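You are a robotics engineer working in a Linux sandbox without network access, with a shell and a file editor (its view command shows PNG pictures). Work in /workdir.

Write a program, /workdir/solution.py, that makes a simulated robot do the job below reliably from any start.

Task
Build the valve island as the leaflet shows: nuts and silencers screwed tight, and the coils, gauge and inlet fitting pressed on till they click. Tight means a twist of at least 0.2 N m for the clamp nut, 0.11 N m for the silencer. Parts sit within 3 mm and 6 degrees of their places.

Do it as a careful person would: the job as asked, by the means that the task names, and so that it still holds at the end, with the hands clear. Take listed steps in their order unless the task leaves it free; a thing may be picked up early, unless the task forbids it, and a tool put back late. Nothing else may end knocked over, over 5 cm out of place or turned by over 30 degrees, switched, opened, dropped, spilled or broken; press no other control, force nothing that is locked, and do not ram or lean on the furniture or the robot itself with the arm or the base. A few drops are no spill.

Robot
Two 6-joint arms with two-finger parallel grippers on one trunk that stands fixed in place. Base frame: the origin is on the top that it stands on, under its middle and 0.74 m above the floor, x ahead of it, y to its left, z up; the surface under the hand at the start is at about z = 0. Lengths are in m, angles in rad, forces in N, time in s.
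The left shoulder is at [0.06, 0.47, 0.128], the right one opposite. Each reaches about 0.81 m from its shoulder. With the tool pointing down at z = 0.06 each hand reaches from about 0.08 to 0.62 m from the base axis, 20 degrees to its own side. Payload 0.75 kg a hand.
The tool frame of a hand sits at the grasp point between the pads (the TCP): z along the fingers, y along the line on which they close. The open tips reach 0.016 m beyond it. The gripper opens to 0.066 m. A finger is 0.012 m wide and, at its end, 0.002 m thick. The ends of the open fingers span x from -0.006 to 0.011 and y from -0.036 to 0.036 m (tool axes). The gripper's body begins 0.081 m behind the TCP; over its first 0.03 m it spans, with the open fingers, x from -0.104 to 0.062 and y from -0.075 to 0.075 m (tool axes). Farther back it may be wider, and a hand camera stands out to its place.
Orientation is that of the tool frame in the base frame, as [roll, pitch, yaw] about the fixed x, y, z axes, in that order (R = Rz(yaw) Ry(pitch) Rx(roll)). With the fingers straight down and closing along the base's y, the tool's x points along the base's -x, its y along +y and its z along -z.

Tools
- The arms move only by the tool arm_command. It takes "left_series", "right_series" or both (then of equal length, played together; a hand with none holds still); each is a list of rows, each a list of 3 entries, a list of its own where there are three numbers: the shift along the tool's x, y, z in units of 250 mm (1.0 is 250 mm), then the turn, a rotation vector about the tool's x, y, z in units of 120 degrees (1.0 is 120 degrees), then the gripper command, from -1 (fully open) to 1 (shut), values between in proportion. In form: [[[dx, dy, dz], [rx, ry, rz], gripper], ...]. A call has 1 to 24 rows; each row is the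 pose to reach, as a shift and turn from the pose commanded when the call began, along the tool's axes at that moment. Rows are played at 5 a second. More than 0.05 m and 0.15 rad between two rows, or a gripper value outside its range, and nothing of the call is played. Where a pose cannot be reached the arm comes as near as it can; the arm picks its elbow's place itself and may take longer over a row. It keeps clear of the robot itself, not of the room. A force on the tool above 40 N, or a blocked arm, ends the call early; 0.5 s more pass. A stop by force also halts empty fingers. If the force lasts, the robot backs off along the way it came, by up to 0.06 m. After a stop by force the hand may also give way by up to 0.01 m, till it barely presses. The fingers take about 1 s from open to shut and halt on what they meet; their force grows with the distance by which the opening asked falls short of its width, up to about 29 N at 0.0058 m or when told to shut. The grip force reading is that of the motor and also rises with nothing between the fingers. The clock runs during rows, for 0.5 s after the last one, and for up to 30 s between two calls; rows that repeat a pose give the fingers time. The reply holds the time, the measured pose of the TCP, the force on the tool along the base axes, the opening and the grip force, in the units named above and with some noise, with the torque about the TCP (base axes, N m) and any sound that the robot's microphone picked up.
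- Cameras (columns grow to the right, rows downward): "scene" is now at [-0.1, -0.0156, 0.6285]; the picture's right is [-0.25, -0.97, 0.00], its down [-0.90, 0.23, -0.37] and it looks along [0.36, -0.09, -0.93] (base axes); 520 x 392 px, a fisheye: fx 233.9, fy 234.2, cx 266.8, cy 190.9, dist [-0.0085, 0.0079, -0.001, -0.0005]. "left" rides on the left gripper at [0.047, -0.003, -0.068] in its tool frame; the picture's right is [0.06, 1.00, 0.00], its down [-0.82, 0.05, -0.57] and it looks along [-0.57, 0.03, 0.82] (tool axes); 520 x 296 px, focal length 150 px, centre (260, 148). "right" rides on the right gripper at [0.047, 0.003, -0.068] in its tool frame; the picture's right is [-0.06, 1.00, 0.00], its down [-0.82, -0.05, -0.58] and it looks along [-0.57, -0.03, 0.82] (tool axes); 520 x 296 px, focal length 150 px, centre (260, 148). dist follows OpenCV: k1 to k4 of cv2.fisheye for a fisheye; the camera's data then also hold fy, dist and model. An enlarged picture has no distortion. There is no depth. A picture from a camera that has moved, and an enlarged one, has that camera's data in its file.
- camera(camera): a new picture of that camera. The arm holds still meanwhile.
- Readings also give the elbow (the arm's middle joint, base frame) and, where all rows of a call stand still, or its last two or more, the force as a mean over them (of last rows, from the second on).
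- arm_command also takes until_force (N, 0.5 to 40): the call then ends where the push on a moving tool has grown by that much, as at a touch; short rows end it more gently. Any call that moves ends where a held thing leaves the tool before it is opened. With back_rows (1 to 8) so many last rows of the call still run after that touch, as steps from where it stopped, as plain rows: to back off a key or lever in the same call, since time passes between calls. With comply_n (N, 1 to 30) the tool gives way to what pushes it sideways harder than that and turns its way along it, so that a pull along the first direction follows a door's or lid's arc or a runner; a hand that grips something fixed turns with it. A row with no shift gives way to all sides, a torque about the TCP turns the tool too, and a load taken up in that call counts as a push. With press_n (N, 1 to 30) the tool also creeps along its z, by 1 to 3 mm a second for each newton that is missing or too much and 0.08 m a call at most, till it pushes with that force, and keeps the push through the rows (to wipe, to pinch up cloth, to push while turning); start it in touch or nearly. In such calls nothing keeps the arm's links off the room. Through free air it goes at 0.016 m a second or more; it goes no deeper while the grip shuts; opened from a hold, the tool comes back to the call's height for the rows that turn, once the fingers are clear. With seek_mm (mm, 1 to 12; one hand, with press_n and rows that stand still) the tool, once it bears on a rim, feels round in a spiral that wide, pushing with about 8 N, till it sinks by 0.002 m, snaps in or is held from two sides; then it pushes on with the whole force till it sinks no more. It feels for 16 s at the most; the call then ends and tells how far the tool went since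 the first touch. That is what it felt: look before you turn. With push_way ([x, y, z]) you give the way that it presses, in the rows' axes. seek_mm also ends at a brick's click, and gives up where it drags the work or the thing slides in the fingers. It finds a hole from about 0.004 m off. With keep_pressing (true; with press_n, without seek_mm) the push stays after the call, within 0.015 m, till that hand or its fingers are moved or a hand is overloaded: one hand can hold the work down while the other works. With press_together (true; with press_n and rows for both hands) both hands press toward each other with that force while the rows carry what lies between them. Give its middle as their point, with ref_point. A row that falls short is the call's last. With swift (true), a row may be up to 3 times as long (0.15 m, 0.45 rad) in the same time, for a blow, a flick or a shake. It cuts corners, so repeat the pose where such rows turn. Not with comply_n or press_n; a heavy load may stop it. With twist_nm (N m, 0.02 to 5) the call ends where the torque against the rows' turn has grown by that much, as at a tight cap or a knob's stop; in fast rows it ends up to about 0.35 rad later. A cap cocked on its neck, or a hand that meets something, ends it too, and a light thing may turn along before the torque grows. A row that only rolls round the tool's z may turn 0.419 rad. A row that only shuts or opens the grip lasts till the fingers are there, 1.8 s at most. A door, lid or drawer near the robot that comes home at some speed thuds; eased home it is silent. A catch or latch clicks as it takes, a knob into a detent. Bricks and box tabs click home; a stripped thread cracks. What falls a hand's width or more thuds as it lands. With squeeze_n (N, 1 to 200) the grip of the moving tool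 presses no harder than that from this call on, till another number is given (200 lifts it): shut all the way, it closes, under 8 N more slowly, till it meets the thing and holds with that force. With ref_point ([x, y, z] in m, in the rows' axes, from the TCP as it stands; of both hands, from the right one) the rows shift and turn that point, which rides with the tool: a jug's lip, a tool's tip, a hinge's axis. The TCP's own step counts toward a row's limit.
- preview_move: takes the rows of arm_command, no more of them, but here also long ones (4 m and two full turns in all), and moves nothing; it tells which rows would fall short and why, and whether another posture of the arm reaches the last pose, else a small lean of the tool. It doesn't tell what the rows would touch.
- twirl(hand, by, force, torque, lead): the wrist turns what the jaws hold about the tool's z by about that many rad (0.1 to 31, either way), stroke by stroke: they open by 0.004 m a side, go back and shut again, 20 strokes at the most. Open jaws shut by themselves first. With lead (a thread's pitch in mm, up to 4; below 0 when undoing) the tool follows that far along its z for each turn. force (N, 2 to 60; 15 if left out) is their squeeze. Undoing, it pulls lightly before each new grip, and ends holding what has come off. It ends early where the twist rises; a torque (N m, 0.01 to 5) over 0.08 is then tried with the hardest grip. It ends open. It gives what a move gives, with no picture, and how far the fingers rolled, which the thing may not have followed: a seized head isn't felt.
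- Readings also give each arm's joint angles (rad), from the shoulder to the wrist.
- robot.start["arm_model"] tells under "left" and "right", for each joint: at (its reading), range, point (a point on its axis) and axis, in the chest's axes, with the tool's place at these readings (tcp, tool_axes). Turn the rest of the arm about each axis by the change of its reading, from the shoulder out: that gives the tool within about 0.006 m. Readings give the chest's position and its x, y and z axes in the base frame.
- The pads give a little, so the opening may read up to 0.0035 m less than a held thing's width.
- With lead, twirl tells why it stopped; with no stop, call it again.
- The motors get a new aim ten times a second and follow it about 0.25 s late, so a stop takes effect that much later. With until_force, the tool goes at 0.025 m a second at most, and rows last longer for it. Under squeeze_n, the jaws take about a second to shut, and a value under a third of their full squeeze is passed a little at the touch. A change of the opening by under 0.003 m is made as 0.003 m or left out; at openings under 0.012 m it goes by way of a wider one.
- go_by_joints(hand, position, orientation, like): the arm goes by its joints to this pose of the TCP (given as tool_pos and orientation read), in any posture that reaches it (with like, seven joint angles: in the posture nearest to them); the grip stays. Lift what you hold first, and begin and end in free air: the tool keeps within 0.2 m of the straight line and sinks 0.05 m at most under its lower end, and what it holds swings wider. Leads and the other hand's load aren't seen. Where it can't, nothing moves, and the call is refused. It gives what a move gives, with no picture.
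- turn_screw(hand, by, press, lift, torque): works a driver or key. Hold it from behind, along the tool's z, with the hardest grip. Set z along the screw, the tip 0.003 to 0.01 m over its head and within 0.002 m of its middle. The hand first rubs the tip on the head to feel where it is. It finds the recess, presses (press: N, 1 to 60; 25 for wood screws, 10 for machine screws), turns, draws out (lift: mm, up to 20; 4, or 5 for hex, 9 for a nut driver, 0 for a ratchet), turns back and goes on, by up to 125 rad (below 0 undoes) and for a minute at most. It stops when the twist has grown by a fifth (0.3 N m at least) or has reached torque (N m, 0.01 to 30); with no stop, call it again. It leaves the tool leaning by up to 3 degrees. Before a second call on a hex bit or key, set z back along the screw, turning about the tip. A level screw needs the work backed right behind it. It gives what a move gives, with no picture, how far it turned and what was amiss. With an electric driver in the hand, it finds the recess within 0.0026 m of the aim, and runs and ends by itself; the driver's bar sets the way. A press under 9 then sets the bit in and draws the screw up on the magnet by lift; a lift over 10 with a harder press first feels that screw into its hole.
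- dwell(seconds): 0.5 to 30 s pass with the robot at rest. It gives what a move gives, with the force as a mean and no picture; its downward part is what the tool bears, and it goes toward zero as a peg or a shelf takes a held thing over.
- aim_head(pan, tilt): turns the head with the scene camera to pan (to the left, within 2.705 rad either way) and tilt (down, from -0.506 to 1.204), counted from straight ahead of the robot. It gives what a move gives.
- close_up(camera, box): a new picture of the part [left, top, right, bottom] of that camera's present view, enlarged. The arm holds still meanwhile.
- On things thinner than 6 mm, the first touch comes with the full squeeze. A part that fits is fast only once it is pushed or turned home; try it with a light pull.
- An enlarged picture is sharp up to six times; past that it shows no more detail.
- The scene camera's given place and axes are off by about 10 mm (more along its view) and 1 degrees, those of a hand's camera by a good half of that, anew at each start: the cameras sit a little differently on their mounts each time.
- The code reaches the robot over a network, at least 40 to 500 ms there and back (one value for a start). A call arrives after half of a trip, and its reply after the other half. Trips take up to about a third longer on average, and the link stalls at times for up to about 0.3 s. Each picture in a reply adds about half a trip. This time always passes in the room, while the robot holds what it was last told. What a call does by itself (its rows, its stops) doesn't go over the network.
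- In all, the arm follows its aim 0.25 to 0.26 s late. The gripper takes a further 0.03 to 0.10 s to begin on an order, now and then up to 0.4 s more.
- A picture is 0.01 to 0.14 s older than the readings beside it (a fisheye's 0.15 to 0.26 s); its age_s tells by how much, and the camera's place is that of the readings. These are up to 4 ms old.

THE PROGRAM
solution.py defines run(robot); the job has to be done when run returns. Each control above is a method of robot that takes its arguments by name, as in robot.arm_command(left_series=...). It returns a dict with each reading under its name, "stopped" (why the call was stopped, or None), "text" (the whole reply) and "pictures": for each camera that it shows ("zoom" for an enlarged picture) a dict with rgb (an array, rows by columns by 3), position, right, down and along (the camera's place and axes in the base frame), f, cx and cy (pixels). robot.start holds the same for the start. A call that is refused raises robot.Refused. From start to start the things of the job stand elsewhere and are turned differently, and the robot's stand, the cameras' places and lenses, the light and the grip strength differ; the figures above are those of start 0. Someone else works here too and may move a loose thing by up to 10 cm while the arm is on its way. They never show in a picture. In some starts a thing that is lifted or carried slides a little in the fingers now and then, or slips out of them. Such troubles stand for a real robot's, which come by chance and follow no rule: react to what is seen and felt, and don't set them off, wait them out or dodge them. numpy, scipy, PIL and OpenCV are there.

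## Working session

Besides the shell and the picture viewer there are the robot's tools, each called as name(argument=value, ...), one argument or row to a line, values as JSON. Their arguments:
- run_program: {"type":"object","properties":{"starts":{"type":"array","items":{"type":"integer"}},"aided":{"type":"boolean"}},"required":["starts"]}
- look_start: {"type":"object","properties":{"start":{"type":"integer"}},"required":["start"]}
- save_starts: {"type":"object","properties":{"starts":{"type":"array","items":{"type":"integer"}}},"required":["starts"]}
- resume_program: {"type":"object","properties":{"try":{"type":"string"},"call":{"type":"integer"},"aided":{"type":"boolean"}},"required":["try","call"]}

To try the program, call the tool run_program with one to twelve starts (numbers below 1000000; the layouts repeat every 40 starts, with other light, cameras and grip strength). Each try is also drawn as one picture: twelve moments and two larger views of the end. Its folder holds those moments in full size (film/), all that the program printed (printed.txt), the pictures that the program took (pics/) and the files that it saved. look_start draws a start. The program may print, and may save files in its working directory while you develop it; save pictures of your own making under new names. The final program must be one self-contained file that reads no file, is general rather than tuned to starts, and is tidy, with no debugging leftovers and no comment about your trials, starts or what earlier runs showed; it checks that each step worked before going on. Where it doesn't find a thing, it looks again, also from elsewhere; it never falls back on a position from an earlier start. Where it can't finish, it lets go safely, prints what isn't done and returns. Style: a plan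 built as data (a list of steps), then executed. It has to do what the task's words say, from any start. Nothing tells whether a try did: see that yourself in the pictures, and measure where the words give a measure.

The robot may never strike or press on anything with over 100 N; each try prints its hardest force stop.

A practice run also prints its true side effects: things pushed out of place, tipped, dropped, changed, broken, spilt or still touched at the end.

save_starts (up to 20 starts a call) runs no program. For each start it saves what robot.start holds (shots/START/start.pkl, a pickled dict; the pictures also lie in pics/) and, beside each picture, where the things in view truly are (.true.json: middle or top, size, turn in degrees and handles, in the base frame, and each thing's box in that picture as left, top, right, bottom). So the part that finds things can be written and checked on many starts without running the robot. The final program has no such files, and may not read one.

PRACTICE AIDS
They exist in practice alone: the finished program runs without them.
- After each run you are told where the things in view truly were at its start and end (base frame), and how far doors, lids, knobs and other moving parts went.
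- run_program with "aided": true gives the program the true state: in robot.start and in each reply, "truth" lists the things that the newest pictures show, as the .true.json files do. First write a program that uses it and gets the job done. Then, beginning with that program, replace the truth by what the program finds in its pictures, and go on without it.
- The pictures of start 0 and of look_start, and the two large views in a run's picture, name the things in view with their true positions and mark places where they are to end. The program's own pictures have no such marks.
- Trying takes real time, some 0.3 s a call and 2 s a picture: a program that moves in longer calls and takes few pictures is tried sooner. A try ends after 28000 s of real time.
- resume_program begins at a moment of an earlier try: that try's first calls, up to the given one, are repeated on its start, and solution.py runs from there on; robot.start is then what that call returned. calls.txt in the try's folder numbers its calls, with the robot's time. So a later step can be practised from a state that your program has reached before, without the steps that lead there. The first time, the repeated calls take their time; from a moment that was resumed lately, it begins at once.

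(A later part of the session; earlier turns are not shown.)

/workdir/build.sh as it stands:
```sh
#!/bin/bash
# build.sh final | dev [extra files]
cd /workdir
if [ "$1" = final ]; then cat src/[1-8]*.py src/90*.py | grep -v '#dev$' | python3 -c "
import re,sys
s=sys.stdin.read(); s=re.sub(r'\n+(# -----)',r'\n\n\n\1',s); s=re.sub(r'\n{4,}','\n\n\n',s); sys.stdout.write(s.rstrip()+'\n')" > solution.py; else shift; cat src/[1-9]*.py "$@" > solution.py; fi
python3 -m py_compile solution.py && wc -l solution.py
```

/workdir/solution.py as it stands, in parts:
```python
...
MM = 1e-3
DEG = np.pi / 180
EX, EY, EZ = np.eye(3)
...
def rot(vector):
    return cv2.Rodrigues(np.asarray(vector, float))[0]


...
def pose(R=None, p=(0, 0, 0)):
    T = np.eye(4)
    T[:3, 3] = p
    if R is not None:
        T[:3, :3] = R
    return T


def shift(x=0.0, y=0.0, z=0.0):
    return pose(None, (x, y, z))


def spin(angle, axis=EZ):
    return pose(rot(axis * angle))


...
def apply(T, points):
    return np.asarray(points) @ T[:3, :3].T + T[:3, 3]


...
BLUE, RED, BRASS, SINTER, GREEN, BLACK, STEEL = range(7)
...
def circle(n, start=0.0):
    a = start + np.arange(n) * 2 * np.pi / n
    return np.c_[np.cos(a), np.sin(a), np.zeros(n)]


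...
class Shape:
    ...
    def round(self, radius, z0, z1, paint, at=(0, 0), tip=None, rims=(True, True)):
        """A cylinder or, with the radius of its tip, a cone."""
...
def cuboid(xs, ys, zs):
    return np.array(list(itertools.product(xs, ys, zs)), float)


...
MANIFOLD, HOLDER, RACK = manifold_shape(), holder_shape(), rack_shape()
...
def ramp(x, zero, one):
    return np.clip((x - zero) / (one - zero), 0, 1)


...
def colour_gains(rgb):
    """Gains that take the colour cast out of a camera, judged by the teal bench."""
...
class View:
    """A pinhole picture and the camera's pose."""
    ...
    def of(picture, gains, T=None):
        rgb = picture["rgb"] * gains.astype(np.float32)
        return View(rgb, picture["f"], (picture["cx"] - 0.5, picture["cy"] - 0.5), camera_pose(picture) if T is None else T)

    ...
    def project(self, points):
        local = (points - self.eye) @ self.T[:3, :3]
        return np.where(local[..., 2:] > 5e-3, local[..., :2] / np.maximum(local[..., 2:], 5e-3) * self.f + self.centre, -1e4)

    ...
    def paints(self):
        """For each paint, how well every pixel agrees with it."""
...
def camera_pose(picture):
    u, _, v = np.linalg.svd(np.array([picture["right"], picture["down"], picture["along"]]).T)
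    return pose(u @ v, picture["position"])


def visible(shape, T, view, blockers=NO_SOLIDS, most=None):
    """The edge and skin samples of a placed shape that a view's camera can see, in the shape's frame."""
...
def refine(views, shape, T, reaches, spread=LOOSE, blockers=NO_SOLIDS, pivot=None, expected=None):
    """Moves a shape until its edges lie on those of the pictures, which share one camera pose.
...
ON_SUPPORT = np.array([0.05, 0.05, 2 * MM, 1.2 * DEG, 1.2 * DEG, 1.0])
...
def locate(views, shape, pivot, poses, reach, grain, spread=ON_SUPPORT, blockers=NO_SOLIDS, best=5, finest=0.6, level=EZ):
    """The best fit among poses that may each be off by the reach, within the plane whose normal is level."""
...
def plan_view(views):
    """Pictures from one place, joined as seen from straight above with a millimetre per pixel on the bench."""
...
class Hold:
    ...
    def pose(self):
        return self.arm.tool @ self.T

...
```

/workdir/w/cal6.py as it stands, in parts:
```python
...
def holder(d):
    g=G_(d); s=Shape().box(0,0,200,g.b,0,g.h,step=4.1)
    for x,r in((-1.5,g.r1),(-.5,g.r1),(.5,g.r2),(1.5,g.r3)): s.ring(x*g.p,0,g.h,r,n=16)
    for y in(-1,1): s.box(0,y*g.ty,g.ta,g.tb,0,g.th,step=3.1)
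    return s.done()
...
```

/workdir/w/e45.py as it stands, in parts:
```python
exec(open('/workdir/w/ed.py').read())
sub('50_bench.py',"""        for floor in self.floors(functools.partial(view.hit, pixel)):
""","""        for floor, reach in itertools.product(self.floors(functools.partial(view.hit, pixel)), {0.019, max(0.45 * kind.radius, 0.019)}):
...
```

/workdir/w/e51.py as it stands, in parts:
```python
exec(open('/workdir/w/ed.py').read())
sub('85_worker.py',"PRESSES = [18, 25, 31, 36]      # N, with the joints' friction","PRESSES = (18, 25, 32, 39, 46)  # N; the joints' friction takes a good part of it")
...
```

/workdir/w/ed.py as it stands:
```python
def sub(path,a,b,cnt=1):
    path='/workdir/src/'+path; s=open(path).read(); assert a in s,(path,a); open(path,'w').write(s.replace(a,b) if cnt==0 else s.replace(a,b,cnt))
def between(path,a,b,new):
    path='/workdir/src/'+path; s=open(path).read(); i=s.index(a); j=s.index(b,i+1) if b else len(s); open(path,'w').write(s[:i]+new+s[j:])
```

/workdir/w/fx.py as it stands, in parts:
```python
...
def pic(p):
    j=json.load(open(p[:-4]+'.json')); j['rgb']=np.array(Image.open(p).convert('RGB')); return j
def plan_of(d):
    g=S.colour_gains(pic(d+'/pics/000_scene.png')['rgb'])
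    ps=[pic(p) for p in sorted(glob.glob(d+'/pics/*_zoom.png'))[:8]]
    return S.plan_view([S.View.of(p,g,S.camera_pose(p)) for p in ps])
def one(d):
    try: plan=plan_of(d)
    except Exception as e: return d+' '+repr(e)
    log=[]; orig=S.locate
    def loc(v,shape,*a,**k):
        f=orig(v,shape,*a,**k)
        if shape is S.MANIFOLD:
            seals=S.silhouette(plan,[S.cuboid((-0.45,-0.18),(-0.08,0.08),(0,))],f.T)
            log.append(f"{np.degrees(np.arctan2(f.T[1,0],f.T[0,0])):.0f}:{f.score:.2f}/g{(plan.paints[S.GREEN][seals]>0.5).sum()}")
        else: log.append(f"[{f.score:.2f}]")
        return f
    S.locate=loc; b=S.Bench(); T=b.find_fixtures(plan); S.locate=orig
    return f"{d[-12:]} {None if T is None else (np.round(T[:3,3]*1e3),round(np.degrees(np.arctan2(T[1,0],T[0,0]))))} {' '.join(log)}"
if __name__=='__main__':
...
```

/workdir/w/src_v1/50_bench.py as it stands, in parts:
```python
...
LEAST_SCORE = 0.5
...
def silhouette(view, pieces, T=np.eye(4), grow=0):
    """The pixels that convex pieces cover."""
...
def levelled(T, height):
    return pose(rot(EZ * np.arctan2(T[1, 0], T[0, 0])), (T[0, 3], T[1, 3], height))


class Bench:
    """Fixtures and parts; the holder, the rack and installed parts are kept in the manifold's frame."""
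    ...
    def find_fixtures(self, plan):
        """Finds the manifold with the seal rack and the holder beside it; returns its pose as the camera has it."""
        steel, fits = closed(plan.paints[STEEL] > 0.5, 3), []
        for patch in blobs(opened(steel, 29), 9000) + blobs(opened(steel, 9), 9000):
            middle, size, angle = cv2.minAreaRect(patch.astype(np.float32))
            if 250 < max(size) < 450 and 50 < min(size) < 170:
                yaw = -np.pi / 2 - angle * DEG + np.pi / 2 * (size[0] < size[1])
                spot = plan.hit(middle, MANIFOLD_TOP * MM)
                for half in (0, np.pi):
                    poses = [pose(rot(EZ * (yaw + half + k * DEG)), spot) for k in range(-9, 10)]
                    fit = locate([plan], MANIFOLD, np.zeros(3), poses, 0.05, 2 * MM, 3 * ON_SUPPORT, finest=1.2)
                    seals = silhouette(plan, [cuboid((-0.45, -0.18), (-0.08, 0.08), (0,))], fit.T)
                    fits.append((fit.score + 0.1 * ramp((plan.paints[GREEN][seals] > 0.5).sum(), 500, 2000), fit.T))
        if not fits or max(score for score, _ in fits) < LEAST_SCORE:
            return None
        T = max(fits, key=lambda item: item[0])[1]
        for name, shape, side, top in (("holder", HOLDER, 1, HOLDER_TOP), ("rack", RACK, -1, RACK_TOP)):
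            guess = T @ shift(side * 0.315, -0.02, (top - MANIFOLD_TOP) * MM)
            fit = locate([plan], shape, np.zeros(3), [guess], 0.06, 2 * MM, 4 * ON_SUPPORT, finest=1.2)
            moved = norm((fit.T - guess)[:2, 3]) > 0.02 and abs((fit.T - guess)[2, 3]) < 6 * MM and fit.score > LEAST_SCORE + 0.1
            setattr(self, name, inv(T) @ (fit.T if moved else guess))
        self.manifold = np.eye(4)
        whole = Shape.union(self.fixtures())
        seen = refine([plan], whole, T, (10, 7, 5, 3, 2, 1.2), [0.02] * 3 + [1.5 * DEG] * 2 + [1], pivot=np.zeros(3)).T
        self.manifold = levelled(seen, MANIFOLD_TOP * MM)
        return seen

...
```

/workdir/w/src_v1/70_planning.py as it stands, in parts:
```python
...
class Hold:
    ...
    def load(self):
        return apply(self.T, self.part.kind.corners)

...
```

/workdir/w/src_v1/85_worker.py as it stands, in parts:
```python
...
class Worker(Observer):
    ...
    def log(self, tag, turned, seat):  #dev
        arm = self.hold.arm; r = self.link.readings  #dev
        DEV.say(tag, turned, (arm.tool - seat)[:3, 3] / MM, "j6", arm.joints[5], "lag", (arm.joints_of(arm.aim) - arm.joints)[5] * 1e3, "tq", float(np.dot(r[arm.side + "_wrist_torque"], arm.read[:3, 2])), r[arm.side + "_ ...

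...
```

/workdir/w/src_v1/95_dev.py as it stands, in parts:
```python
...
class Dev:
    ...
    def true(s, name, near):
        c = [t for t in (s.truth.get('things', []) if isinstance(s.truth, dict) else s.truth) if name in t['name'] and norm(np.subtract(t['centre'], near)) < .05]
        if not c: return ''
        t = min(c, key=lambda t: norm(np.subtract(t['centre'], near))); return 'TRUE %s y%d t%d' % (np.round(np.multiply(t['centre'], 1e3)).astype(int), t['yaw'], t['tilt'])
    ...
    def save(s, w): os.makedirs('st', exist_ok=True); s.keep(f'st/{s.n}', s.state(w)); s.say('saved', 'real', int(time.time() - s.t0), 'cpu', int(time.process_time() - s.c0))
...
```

```bash
cd /workdir && python3 - <<'E'
exec(open('/workdir/w/ed.py').read())
between('50_bench.py','''                for half in (0, np.pi):
                    poses = [pose(rot(EZ * (yaw + half''','''        for name, shape, side, top in''','''                for half in (0, np.pi):
                    poses = [pose(rot(EZ * (yaw + half + k * DEG)), spot) for k in range(-9, 10)]
                    fits.append(locate([plan], MANIFOLD, np.zeros(3), poses, 0.05, 2 * MM, 3 * ON_SUPPORT, finest=1.2))
        if not fits:
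            return None

        def merit(fit):     # the manifold looks much the same either way round, but the seals lie at its left end
            left_of_it = silhouette(plan, [cuboid((-0.45, -0.18), (-0.08, 0.08), (0,))], fit.T)
            return fit.score + 0.15 * ramp((plan.paints[GREEN][left_of_it] > 0.5).sum(), 500, 2000)

        T, spread = max(fits, key=merit).T, [0.02] * 3 + [1.5 * DEG] * 2 + [1]
        guesses = [shift(*((T[:3, 3] - plan.eye) * k)) @ T @ spin(half) for k in np.linspace(-0.05, 0.05, 5) for half in (0, np.pi)]
        fit = max((refine([plan], MANIFOLD, U, (6, 4, 2.6, 1.7, 1.2), spread, pivot=np.zeros(3)) for U in guesses), key=merit)
        if fit.score < LEAST_SCORE:
            return None
        T = fit.T
''')
sub('50_bench.py','(10, 7, 5, 3, 2, 1.2), [0.02] * 3 + [1.5 * DEG] * 2 + [1], pivot','(10, 7, 5, 3, 2, 1.2), spread, pivot')
s=open('/workdir/w/fx.py').read()
a=s.index("    log=[]; orig"); b=s.index("    return f\"{d[-12:]}")
s=s[:a]+'''    log=[]; orig=S.refine; R=[]
    def ref(v,shape,T,reaches,*a,**k):
        f=orig(v,shape,T,reaches,*a,**k)
        if shape is S.MANIFOLD and len(reaches)==5: R.append((np.sign(f.T[1,0]),f.score,f.T[2,3]))
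        return f
    S.refine=ref; b=S.Bench(); T=b.find_fixtures(plan); S.refine=orig
    for sg in (-1,1):
        m=max((r for r in R if r[0]==sg),key=lambda r:r[1],default=(0,0,0)); log.append(f"{m[1]:.2f} z{m[2]*1e3:.0f}")
    if T is not None: log.append(f"h{np.round(b.holder[:3,3]*1e3)} r{np.round(b.rack[:3,3]*1e3)}")
'''+s[b:]
open('/workdir/w/fx.py','w').write(s.replace('Pool(6)','Pool(2)'))
E
sed -n '/def find_fixtures/,/def find_leaflet/p' src/50_bench.py; ./build.sh final; time python3 w/fx.py solution.py 041 040 037 | sed 's/array//'
```

```text
    def find_fixtures(self, plan):
        """Finds the manifold with the seal rack and the holder beside it; returns its pose as the camera has it."""
        steel, fits = closed(plan.paints[STEEL] > 0.5, 3), []
        for patch in blobs(opened(steel, 29), 9000) + blobs(opened(steel, 9), 9000):
            middle, size, angle = cv2.minAreaRect(patch.astype(np.float32))
            if 250 < max(size) < 450 and 50 < min(size) < 170:
                yaw = -np.pi / 2 - angle * DEG + np.pi / 2 * (size[0] < size[1])
                spot = plan.hit(middle, MANIFOLD_TOP * MM)
                for half in (0, np.pi):
                    poses = [pose(rot(EZ * (yaw + half + k * DEG)), spot) for k in range(-9, 10)]
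                    fits.append(locate([plan], MANIFOLD, np.zeros(3), poses, 0.05, 2 * MM, 3 * ON_SUPPORT, finest=1.2))
        if not fits:
            return None

        def merit(fit):     # the manifold looks much the same either way round, but the seals lie at its left end
            left_of_it = silhouette(plan, [cuboid((-0.45, -0.18), (-0.08, 0.08), (0,))], fit.T)
            return fit.score + 0.15 * ramp((plan.paints[GREEN][left_of_it] > 0.5).sum(), 500, 2000)

        T, spread = max(fits, key=merit).T, [0.02] * 3 + [1.5 * DEG] * 2 + [1]
        guesses = [shift(*((T[:3, 3] - plan.eye) * k)) @ T @ spin(half) for k in np.linspace(-0.05, 0.05, 5) for half in (0, np.pi)]
        fit = max((refine([plan], MANIFOLD, U, (6, 4, 2.6, 1.7, 1.2), spread, pivot=np.zeros(3)) for U in guesses), key=merit)
        if fit.score < LEAST_SCORE:
            return None
        T = fit.T
        for name, shape, side, top in (("holder", HOLDER, 1, HOLDER_TOP), ("rack", RACK, -1, RACK_TOP)):
            guess = T @ shift(side * 0.315, -0.02, (top - MANIFOLD_TOP) * MM)
            fit = locate([plan], shape, np.zeros(3), [guess], 0.06, 2 * MM, 4 * ON_SUPPORT, finest=1.2)
            moved = norm((fit.T - guess)[:2, 3]) > 0.02 and abs((fit.T - guess)[2, 3]) < 6 * MM and fit.score > LEAST_SCORE + 0.1
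            setattr(self, name, inv(T) @ (fit.T if moved else guess))
        self.manifold = np.eye(4)
        whole = Shape.union(self.fixtures())
        seen = refine([plan], whole, T, (10, 7, 5, 3, 2, 1.2), spread, pivot=np.zeros(3)).T
        self.manifold = levelled(seen, MANIFOLD_TOP * MM)
        return seen

    def find_leaflet(self, plan):
2829 solution.py
041_start104 (([297., -46.,  22.]), -91) 0.74 z16 0.69 z17 h[315. -20. -14.] r[-315.  -20.  -18.]
041_start105 (([295., -81.,  45.]), -90) 0.78 z41 0.71 z41 h[315. -20. -14.] r[-315.  -20.  -18.]
041_start106 (([ 309., -119.,   44.]), -91) 0.75 z40 0.69 z40 h[315. -20. -14.] r[-315.  -20.  -18.]
041_start107 (([300., -95.,  14.]), -91) 0.82 z10 0.74 z10 h[315. -20. -14.] r[-315.  -20.  -18.]
041_start108 (([298.,  -2.,  61.]), -90) 0.76 z55 0.71 z55 h[315. -20. -14.] r[-315.  -20.  -18.]
041_start109 (([256., -47.,  -7.]), -92) 0.61 z-16 0.55 z31 h[315. -20. -14.] r[-315.  -20.  -18.]
041_start110 (([300., -94.,   9.]), -90) 0.77 z5 0.67 z2 h[315. -20. -14.] r[-315.  -20.  -18.]
041_start111 (([261.,  50.,  41.]), -90) 0.75 z34 0.68 z34 h[315. -20. -14.] r[-315.  -20.  -18.]
041_start112 (([ 302., -142.,   19.]), -91) 0.77 z16 0.69 z15 h[315. -20. -14.] r[-315.  -20.  -18.]
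041_start113 (([241.,  15.,  37.]), -90) 0.76 z31 0.68 z32 h[315. -20. -14.] r[-315.  -20.  -18.]
041_start114 (([259.,  93.,  26.]), -91) 0.76 z19 0.70 z20 h[315. -20. -14.] r[-315.  -20.  -18.]
041_start115 (([ 252., -101.,   26.]), -90) 0.80 z21 0.73 z21 h[315. -20. -14.] r[-315.  -20.  -18.]
040_start100 (([296., -87.,  29.]), -89) 0.78 z25 0.71 z25 h[315. -20. -14.] r[-315.  -20.  -18.]
040_start101 (([313., -57.,  28.]), -91) 0.76 z22 0.69 z22 h[315. -20. -14.] r[-315.  -20.  -18.]
040_start102 (([302., -11.,  19.]), -91) 0.76 z13 0.71 z13 h[315. -20. -14.] r[-315.  -20.  -18.]
040_start103 (([309.,  47.,  19.]), -89) 0.72 z12 0.64 z12 h[315. -20. -14.] r[-315.  -20.  -18.]
/040_start92 (([311., -41.,  38.]), -91) 0.73 z33 0.68 z33 h[315. -20. -14.] r[-315.  -20.  -18.]
/040_start93 (([302., -50.,  23.]), -91) 0.79 z18 0.71 z18 h[315. -20. -14.] r[-315.  -20.  -18.]
/040_start94 (([304., -58.,  42.]), -91) 0.77 z37 0.70 z37 h[315. -20. -14.] r[-315.  -20.  -18.]
/040_start95 (([181., -42.,  46.]), 90) 0.71 z40 0.83 z40 h[315. -20. -14.] r[-315.  -20.  -18.]
/040_start96 (([242., -59.,  44.]), -90) 0.76 z40 0.69 z40 h[315. -20. -14.] r[-315.  -20.  -18.]
/040_start97 (([303., -48.,  24.]), -90) 0.78 z19 0.71 z20 h[315. -20. -14.] r[-315.  -20.  -18.]
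/040_start98 (([289.,  51.,  44.]), -90) 0.77 z38 0.71 z38 h[315. -20. -14.] r[-315.  -20.  -18.]
/040_start99 (([273.,  72.,  26.]), -90) 0.77 z19 0.69 z20 h[315. -20. -14.] r[-315.  -20.  -18.]
/037_start80 (([ 297., -143.,   39.]), -90) 0.77 z35 0.70 z35 h[315. -20. -14.] r[-315.  -20.  -18.]
/037_start81 (([237., -43.,  36.]), -90) 0.80 z32 0.70 z32 h[315. -20. -14.] r[-315.  -20.  -18.]
/037_start82 (([289., -51.,  30.]), -91) 0.78 z25 0.71 z25 h[315. -20. -14.] r[-315.  -20.  -18.]
/037_start83 (([ 293., -145.,   32.]), -90) 0.77 z28 0.70 z29 h[315. -20. -14.] r[-315.  -20.  -18.]
/037_start84 (([293.,   8.,  33.]), -89) 0.78 z27 0.72 z27 h[315. -20. -14.] r[-315.  -20.  -18.]
/037_start85 (([290., 145.,  40.]), -90) 0.76 z32 0.70 z33 h[315. -20. -14.] r[-315.  -20.  -18.]
/037_start86 (([287.,  -4.,  40.]), -90) 0.76 z34 0.70 z35 h[315. -20. -14.] r[-315.  -20.  -18.]
/037_start87 (([292.,  42.,  63.]), -92) 0.79 z57 0.70 z58 h[315. -20. -14.] r[-315.  -20.  -18.]
/037_start88 (([289., -52.,  44.]), -91) 0.75 z39 0.68 z39 h[315. -20. -14.] r[-315.  -20.  -18.]
/037_start89 (([212., -95.,  17.]), -90) 0.77 z13 0.69 z13 h[315. -20. -14.] r[-315.  -20.  -18.]
/037_start90 (([ 297., -104.,   31.]), -91) 0.76 z27 0.70 z27 h[315. -20. -14.] r[-315.  -20.  -18.]
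/037_start91 (([ 292., -160.,   20.]), -91) 0.75 z17 0.67 z18 h[315. -20. -14.] r[-315.  -20.  -18.]
real	1m28.867s
user	2m49.036s
sys	0m3.543s
```

```bash
cd /workdir && cat > w/fx2.py <<'E'
import sys; d=sys.argv[2]; exec(open('/workdir/w/fx.py').read().split("def one")[0])
import cv2
plan=plan_of(d); b=S.Bench(); T=b.find_fixtures(plan)
im=np.nan_to_num(plan.rgb).clip(0,255).astype(np.uint8); c=plan.project(T[:3,3]).astype(int); x0,y0=c[0]-260,c[1]-110
A=cv2.resize(im[y0:y0+200,x0:x0+520],None,fx=2,fy=2,interpolation=cv2.INTER_CUBIC); B=A.copy()
e,_=S.visible(S.MANIFOLD,T,plan)
for p in (plan.project(S.apply(T,e[:,:3]))-(x0,y0))*2+.5: cv2.circle(B,tuple(int(round(v)) for v in p),1,(255,0,0),-1)
st=cv2.resize((plan.paints[S.STEEL][y0:y0+200,x0:x0+520]*255).clip(0,255).astype(np.uint8),None,fx=2,fy=2)
Image.fromarray(np.vstack([B,np.dstack([st]*3)])).save('/workdir/w/c2.png')
E
python3 w/fx2.py solution.py runs/041_start109
```

```text
(no output)
```

View /workdir/w/c2.png

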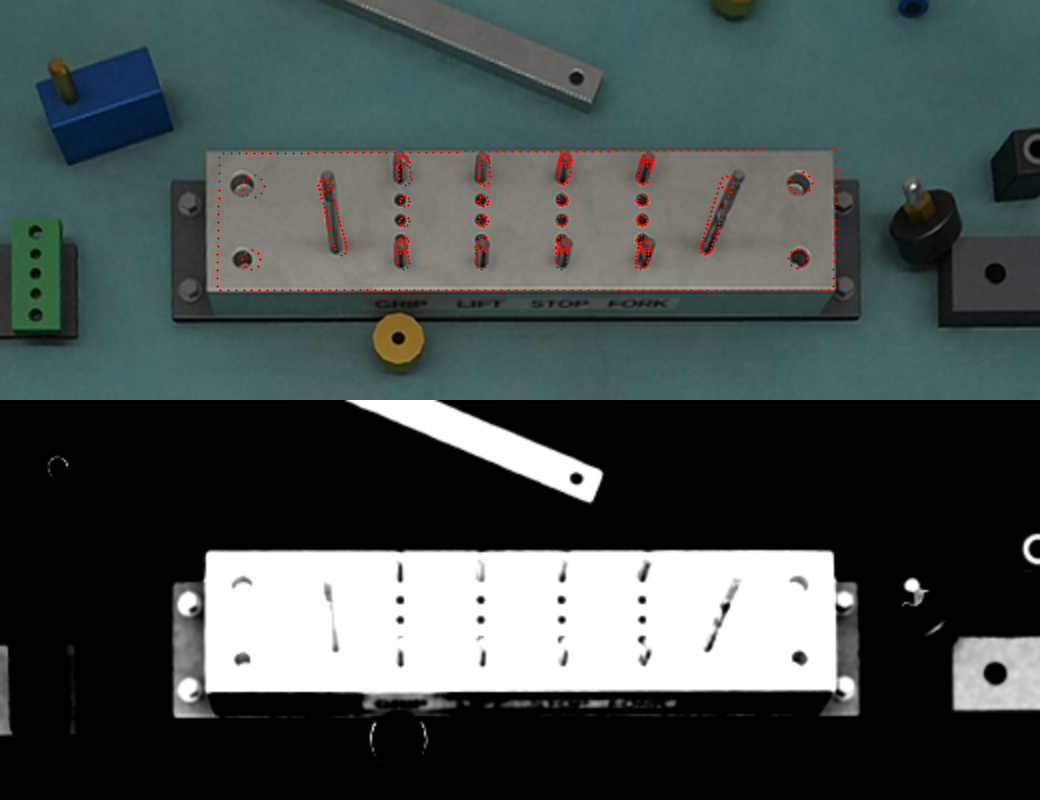

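```bash
cd /workdir && python3 - <<'E'
exec(open('/workdir/w/ed.py').read())
between('50_bench.py','''        T, spread = max(fits, key=merit).T''','''        if fit.score < LEAST_SCORE:
            return None
        T = fit.T
''','''        T, spread = max(fits, key=merit).T, [0.02] * 3 + [1.5 * DEG] * 2 + [1]
        T, sight = levelled(T, T[2, 3]), T[:3, 3] - plan.eye
        fits += [refine([plan], MANIFOLD, shift(*(sight * k)) @ T @ shift(x, y) @ spin(half), (6, 4, 2.6, 1.7, 1.2), spread, pivot=np.zeros(3))
                 for k in (-0.035, 0, 0.035) for x, y in 4 * MM * circle(4)[:, :2] for half in (0, np.pi)]
        fit = max(fits, key=merit)
''')
E
sed -n '/def merit(fit):     # the manifold/,/for name, shape/p' src/50_bench.py; ./build.sh final; time python3 w/fx.py solution.py 041 040 | sed 's/array//; s/ h\[.*//'
```

```text
        def merit(fit):     # the manifold looks much the same either way round, but the seals lie at its left end
            left_of_it = silhouette(plan, [cuboid((-0.45, -0.18), (-0.08, 0.08), (0,))], fit.T)
            return fit.score + 0.15 * ramp((plan.paints[GREEN][left_of_it] > 0.5).sum(), 500, 2000)

        T, spread = max(fits, key=merit).T, [0.02] * 3 + [1.5 * DEG] * 2 + [1]
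        T, sight = levelled(T, T[2, 3]), T[:3, 3] - plan.eye
        fits += [refine([plan], MANIFOLD, shift(*(sight * k)) @ T @ shift(x, y) @ spin(half), (6, 4, 2.6, 1.7, 1.2), spread, pivot=np.zeros(3))
                 for k in (-0.035, 0, 0.035) for x, y in 4 * MM * circle(4)[:, :2] for half in (0, np.pi)]
        fit = max(fits, key=merit)
        if fit.score < LEAST_SCORE:
            return None
        T = fit.T
        for name, shape, side, top in (("holder", HOLDER, 1, HOLDER_TOP), ("rack", RACK, -1, RACK_TOP)):
2831 solution.py
041_start104 (([297., -46.,  22.]), -91) 0.74 z16 0.68 z17
041_start105 (([295., -81.,  45.]), -90) 0.78 z41 0.71 z40
041_start106 (([ 309., -119.,   44.]), -91) 0.76 z40 0.69 z40
041_start107 (([300., -95.,  14.]), -91) 0.82 z10 0.74 z10
041_start108 (([298.,  -2.,  61.]), -90) 0.76 z55 0.71 z55
041_start109 (([246., -45.,  10.]), -90) 0.84 z6 0.74 z6
041_start110 (([300., -94.,   9.]), -90) 0.77 z5 0.71 z5
041_start111 (([261.,  50.,  41.]), -90) 0.75 z34 0.68 z34
041_start112 (([ 302., -142.,   19.]), -91) 0.77 z16 0.69 z16
041_start113 (([241.,  15.,  37.]), -90) 0.76 z31 0.68 z32
041_start114 (([259.,  93.,  26.]), -91) 0.76 z19 0.70 z20
041_start115 (([ 252., -100.,   26.]), -90) 0.80 z21 0.73 z21
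040_start100 (([296., -87.,  29.]), -89) 0.78 z25 0.71 z25
040_start101 (([313., -57.,  28.]), -91) 0.76 z22 0.69 z23
040_start102 (([302., -11.,  19.]), -91) 0.76 z13 0.71 z13
040_start103 (([309.,  47.,  19.]), -89) 0.72 z12 0.65 z12
/040_start92 (([311., -41.,  38.]), -91) 0.74 z33 0.68 z33
/040_start93 (([302., -50.,  23.]), -91) 0.79 z18 0.71 z18
/040_start94 (([304., -58.,  42.]), -91) 0.77 z37 0.70 z37
/040_start95 (([181., -42.,  46.]), 90) 0.71 z40 0.83 z40
/040_start96 (([242., -59.,  44.]), -90) 0.76 z40 0.69 z40
/040_start97 (([303., -48.,  24.]), -90) 0.79 z19 0.71 z20
/040_start98 (([289.,  51.,  44.]), -90) 0.77 z38 0.71 z38
/040_start99 (([273.,  72.,  26.]), -90) 0.77 z19 0.69 z20
real	1m13.404s
user	2m18.796s
sys	0m3.007s
```

```bash
cd /workdir && cat > w/fx3.py <<'E'
import sys; exec(open('/workdir/w/fx.py').read().split("def one")[0])
def one(d):
    g=S.colour_gains(pic(d+'/pics/000_scene.png')['rgb']); ps=[pic(p) for p in sorted(glob.glob(d+'/pics/*_zoom.png'))[:8]]
    def go(dz):
        plan=S.plan_view([S.View.of(p,g,S.shift(-.45*dz,0,dz)@S.camera_pose(p)) for p in ps]); T=S.Bench().find_fixtures(plan)
        return None if T is None else np.r_[(T[:3,3]-(-.45*dz,0,dz))*1e3,np.degrees(np.arctan2(T[1,0],T[0,0]))]
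    a=go(0); out=[]
    for e in (-42,42):
        b=go((e-(a[2]-36))*1e-3); out.append(None if b is None else np.round(b-a).astype(int).tolist())
    return d[-8:],out
if __name__=='__main__':
    ds=[d for a in sys.argv[2:] for d in sorted(glob.glob('/workdir/runs/'+a+'*'))]
    with Pool(2) as P:
        for r in P.imap(one,ds): print(r)
E
time python3 w/fx3.py solution.py 041
```

```text
('start104', [[0, 0, 0, 0], [0, 0, 0, 0]])
('start105', [[0, 0, 0, 0], [1, 0, -1, 0]])
('start106', [[0, 0, 0, 0], [0, 0, 0, 0]])
('start107', [[0, 0, 0, 0], [0, 0, 0, 0]])
('start108', [[0, 0, 0, 0], [0, 0, 0, 0]])
('start109', [[0, 0, 0, 0], [0, 0, 0, 0]])
('start110', [[0, 0, 0, 0], [0, 0, 0, 0]])
('start111', [[0, 0, 0, 0], [0, 0, 0, 0]])
('start112', [[0, 0, 1, 0], [0, 0, -1, 0]])
('start113', [[0, 0, 0, 0], [0, 0, 0, 0]])
('start114', [[-1, 0, 1, 0], [0, 0, 0, 0]])
('start115', [[0, 0, 0, 0], [0, 0, 0, 0]])
real	1m38.711s
user	3m7.156s
sys	0m4.166s
```

```bash
cd /workdir && awk '$2>440 && $2<640' runs/041_start109/calls.txt | grep -v preview | awk '{printf "%s:%s:%s ", $1,$2,substr($4,1,3)}'; echo; ls runs/041_start109/pics/*.png | sed 's/.*\///' | tail -42 | tr '\n' ' '
```

```text
245:440.4:arm 246:441.8:arm 247:443.2:arm 248:443.2:clo 249:445.1:arm 250:446.5:arm 251:447.9:arm 252:449.0:arm 253:450.4:arm 254:452.3:arm 255:453.4:arm 256:454.4:arm 257:455.6:arm 258:456.7:arm 259:457.7:arm 260:458.7:arm 261:460.0:arm 262:461.6:arm 263:461.7:clo 264:462.8:arm 265:464.9:arm 266:466.1:arm 267:466.2:clo 268:470.6:arm 269:470.7:clo 270:470.9:cam 271:473.0:arm 272:474.3:arm 273:476.3:arm 274:477.5:arm 275:478.6:arm 276:482.9:arm 277:484.1:arm 278:486.2:arm 279:487.4:arm 280:487.5:clo 314:499.5:arm 315:499.6:clo 316:499.8:cam 318:501.1:arm 319:503.3:arm 320:504.6:arm 321:506.8:arm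 322:508.0:arm 323:510.6:arm 324:511.5:arm 325:513.5:arm 326:515.5:arm 354:522.1:arm 355:523.5:arm 356:523.5:clo 357:525.9:cam 359:527.2:arm 360:529.4:arm 361:531.0:arm 362:532.5:arm 363:534.7:arm 364:535.7:arm 365:538.7:arm 366:539.6:arm 367:541.6:arm 368:543.6:arm 401:550.1:arm 402:550.2:clo 403:550.5:cam 405:551.9:arm 406:554.1:arm 407:555.4:arm 408:556.8:arm 409:558.8:arm 410:559.8:arm 411:562.5:arm 412:563.5:arm 413:565.5:arm 414:567.4:arm 442:574.0:arm 443:574.0:clo 445:575.6:arm 446:577.8:arm 447:579.1:arm 448:581.1:arm 449:582.3:arm 450:585.2:arm 451:586.2:arm 452:588.2:arm 453:590.2:arm 481:596.6:arm 482:596.7:clo 483:596.9:cam 485:598.0:arm 486:600.3:arm 487:601.7:arm 488:603.7:arm 489:604.8:arm 490:607.6:arm 491:608.6:arm 492:610.6:arm 493:612.5:arm 521:619.1:arm 522:619.2:clo 524:620.4:arm 525:622.5:arm 526:623.9:arm 527:625.3:arm 528:627.2:arm 529:628.4:arm 530:631.4:arm 531:632.3:arm 532:634.5:arm 533:636.5:arm 
083_right.png 093_zoom.png 094_left.png 152_zoom.png 153_left.png 159_zoom.png 169_zoom.png 171_zoom.png 172_right.png 177_zoom.png 178_right.png 186_zoom.png 187_right.png 191_zoom.png 192_right.png 265_zoom.png 269_zoom.png 270_left.png 280_zoom.png 284_zoom.png 300_zoom.png 304_zoom.png 306_zoom.png 307_left.png 318_zoom.png 353_zoom.png 354_left.png 395_zoom.png 396_left.png 442_zoom.png 443_left.png 484_zoom.png 524_zoom.png 525_left.png 564_zoom.png 609_zoom.png 653_zoom.png 698_zoom.png 734_zoom.png 791_zoom.png 836_zoom.png 873_zoom.png 
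```

```bash
cd /workdir && python3 - <<'E'
from PIL import Image
d='runs/041_start109/pics/'
fs=['300_zoom','304_zoom','318_zoom','353_zoom']
W=Image.new('RGB',(1040,592))
for k,f in enumerate(fs): W.paste(Image.open(d+f+'.png').convert('RGB'),(k%2*520,k//2*296))
W.save('w/c2.png')
E
cat runs/041_start109/printed.txt | head -3
```

```text
seal plate: the left arm was stopped: stopped in row 19 (left hand): the held thing left the tool; the commanded pose is now the measured one
seal plate: no hand could take the seal plate where it lay
seal plate: no hand could take the seal plate where it lay
```

View /workdir/w/c2.png

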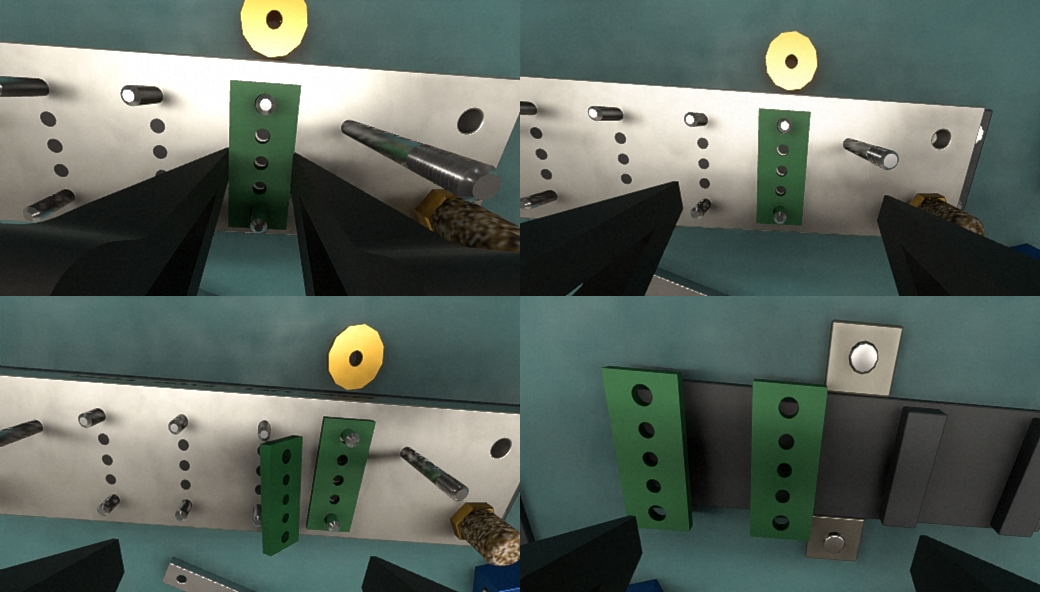

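```bash
cd /workdir && ls runs/041_start112/pics/*.png | sed 's/.*\///; s/.png//' | sort -n | tail -75 | tr '\n' ' '; echo; awk '$4!="preview_move"' runs/041_start112/calls.txt | tail -1; python3 - <<'E'
import json,glob
for f in glob.glob('/workdir/shots/32/pics/*scene.true.json'):
    j=json.load(open(f)); T=j.get('things',j) if isinstance(j,dict) else j
    print([(t['name'],t['centre']) for t in T if 'fit' in t['name'] or 'gauge' in t['name']])
E
```

```text
2403_zoom 2407_zoom 2410_zoom 2412_zoom 2415_zoom 2416_right 2444_zoom 2448_scene 2449_zoom 2450_zoom 2451_zoom 2452_zoom 2453_zoom 2454_zoom 2455_zoom 2456_zoom 2459_zoom 2462_zoom 2466_zoom 2469_zoom 2471_zoom 2474_zoom 2475_right 2501_zoom 2505_scene 2506_zoom 2507_zoom 2508_zoom 2509_zoom 2510_zoom 2511_zoom 2512_zoom 2513_zoom 2516_zoom 2520_zoom 2524_zoom 2527_zoom 2529_zoom 2532_zoom 2533_right 2561_zoom 2565_scene 2566_zoom 2567_zoom 2568_zoom 2569_zoom 2570_zoom 2571_zoom 2572_zoom 2573_zoom 2575_zoom 2579_zoom 2583_zoom 2585_zoom 2587_zoom 2590_zoom 2591_right 2603_zoom 2604_right 2607_zoom 2693_zoom 2694_right 2779_zoom 2829_zoom 2857_zoom 2874_zoom 2930_zoom 2947_zoom 2948_right 2953_zoom 2954_right 2970_zoom 2971_right 2985_zoom 2986_right 
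2921 2423.7 s arm_command
[]
```

View /workdir/runs/041_start112/film.png

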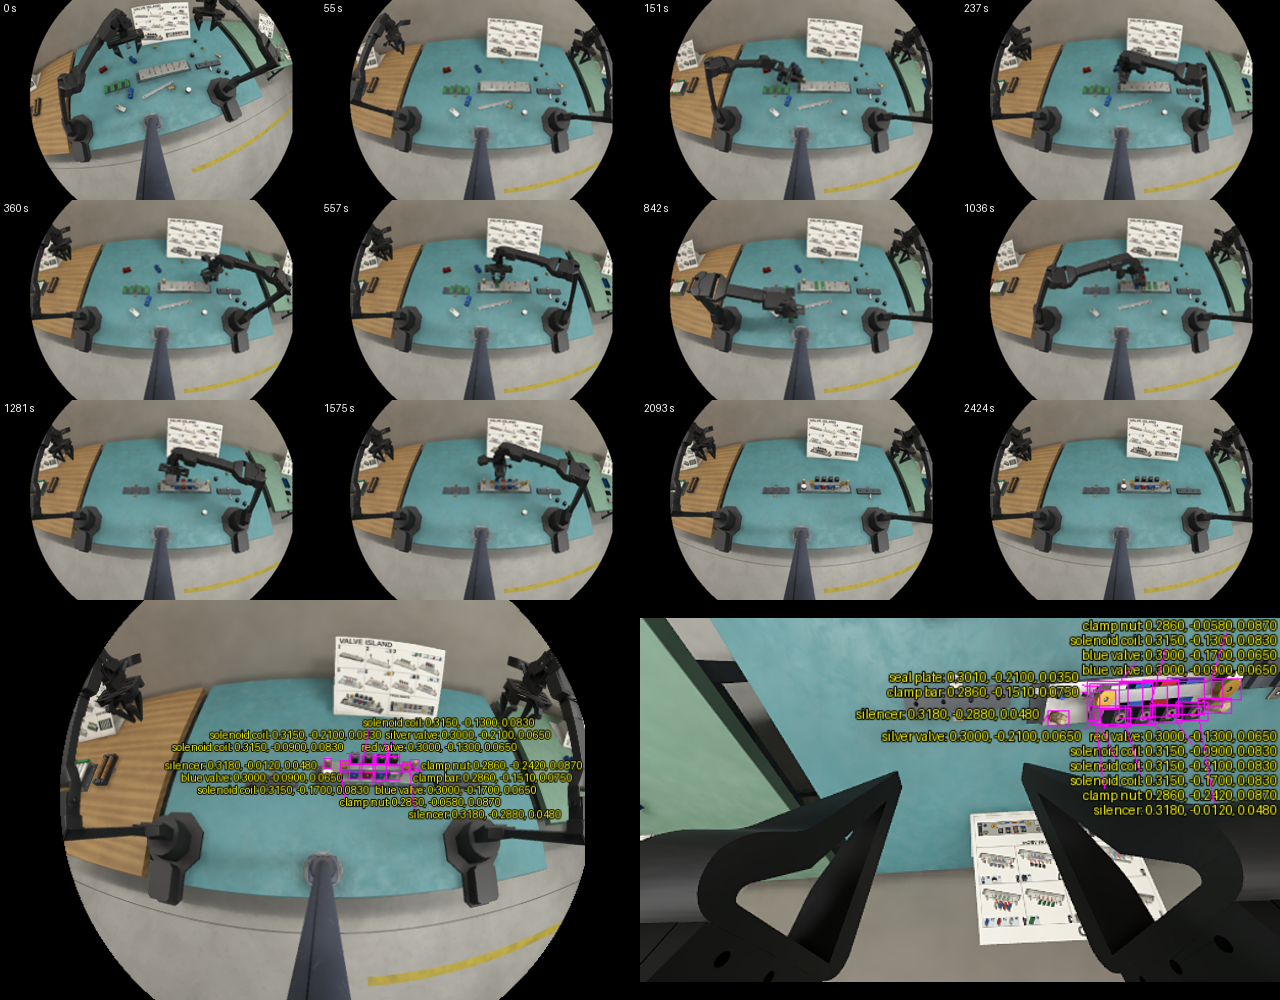

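```bash
cd /workdir && python3 - <<'E'
from PIL import Image,ImageDraw
d='runs/041_start112/pics/'
fs='2410 2412 2415 2444 2471 2474 2501 2590 2603 2607 2693 2779 2829 2857 2874 2930'.split()
W=Image.new('RGB',(1248,712))
for k,f in enumerate(fs):
    im=Image.open(d+f+'_zoom.png').convert('RGB').resize((312,178)); ImageDraw.Draw(im).text((3,3),f,fill=(255,255,0)); W.paste(im,(k%4*312,k//4*178))
W.save('w/c2.png')
E
```

```text
(no output)
```

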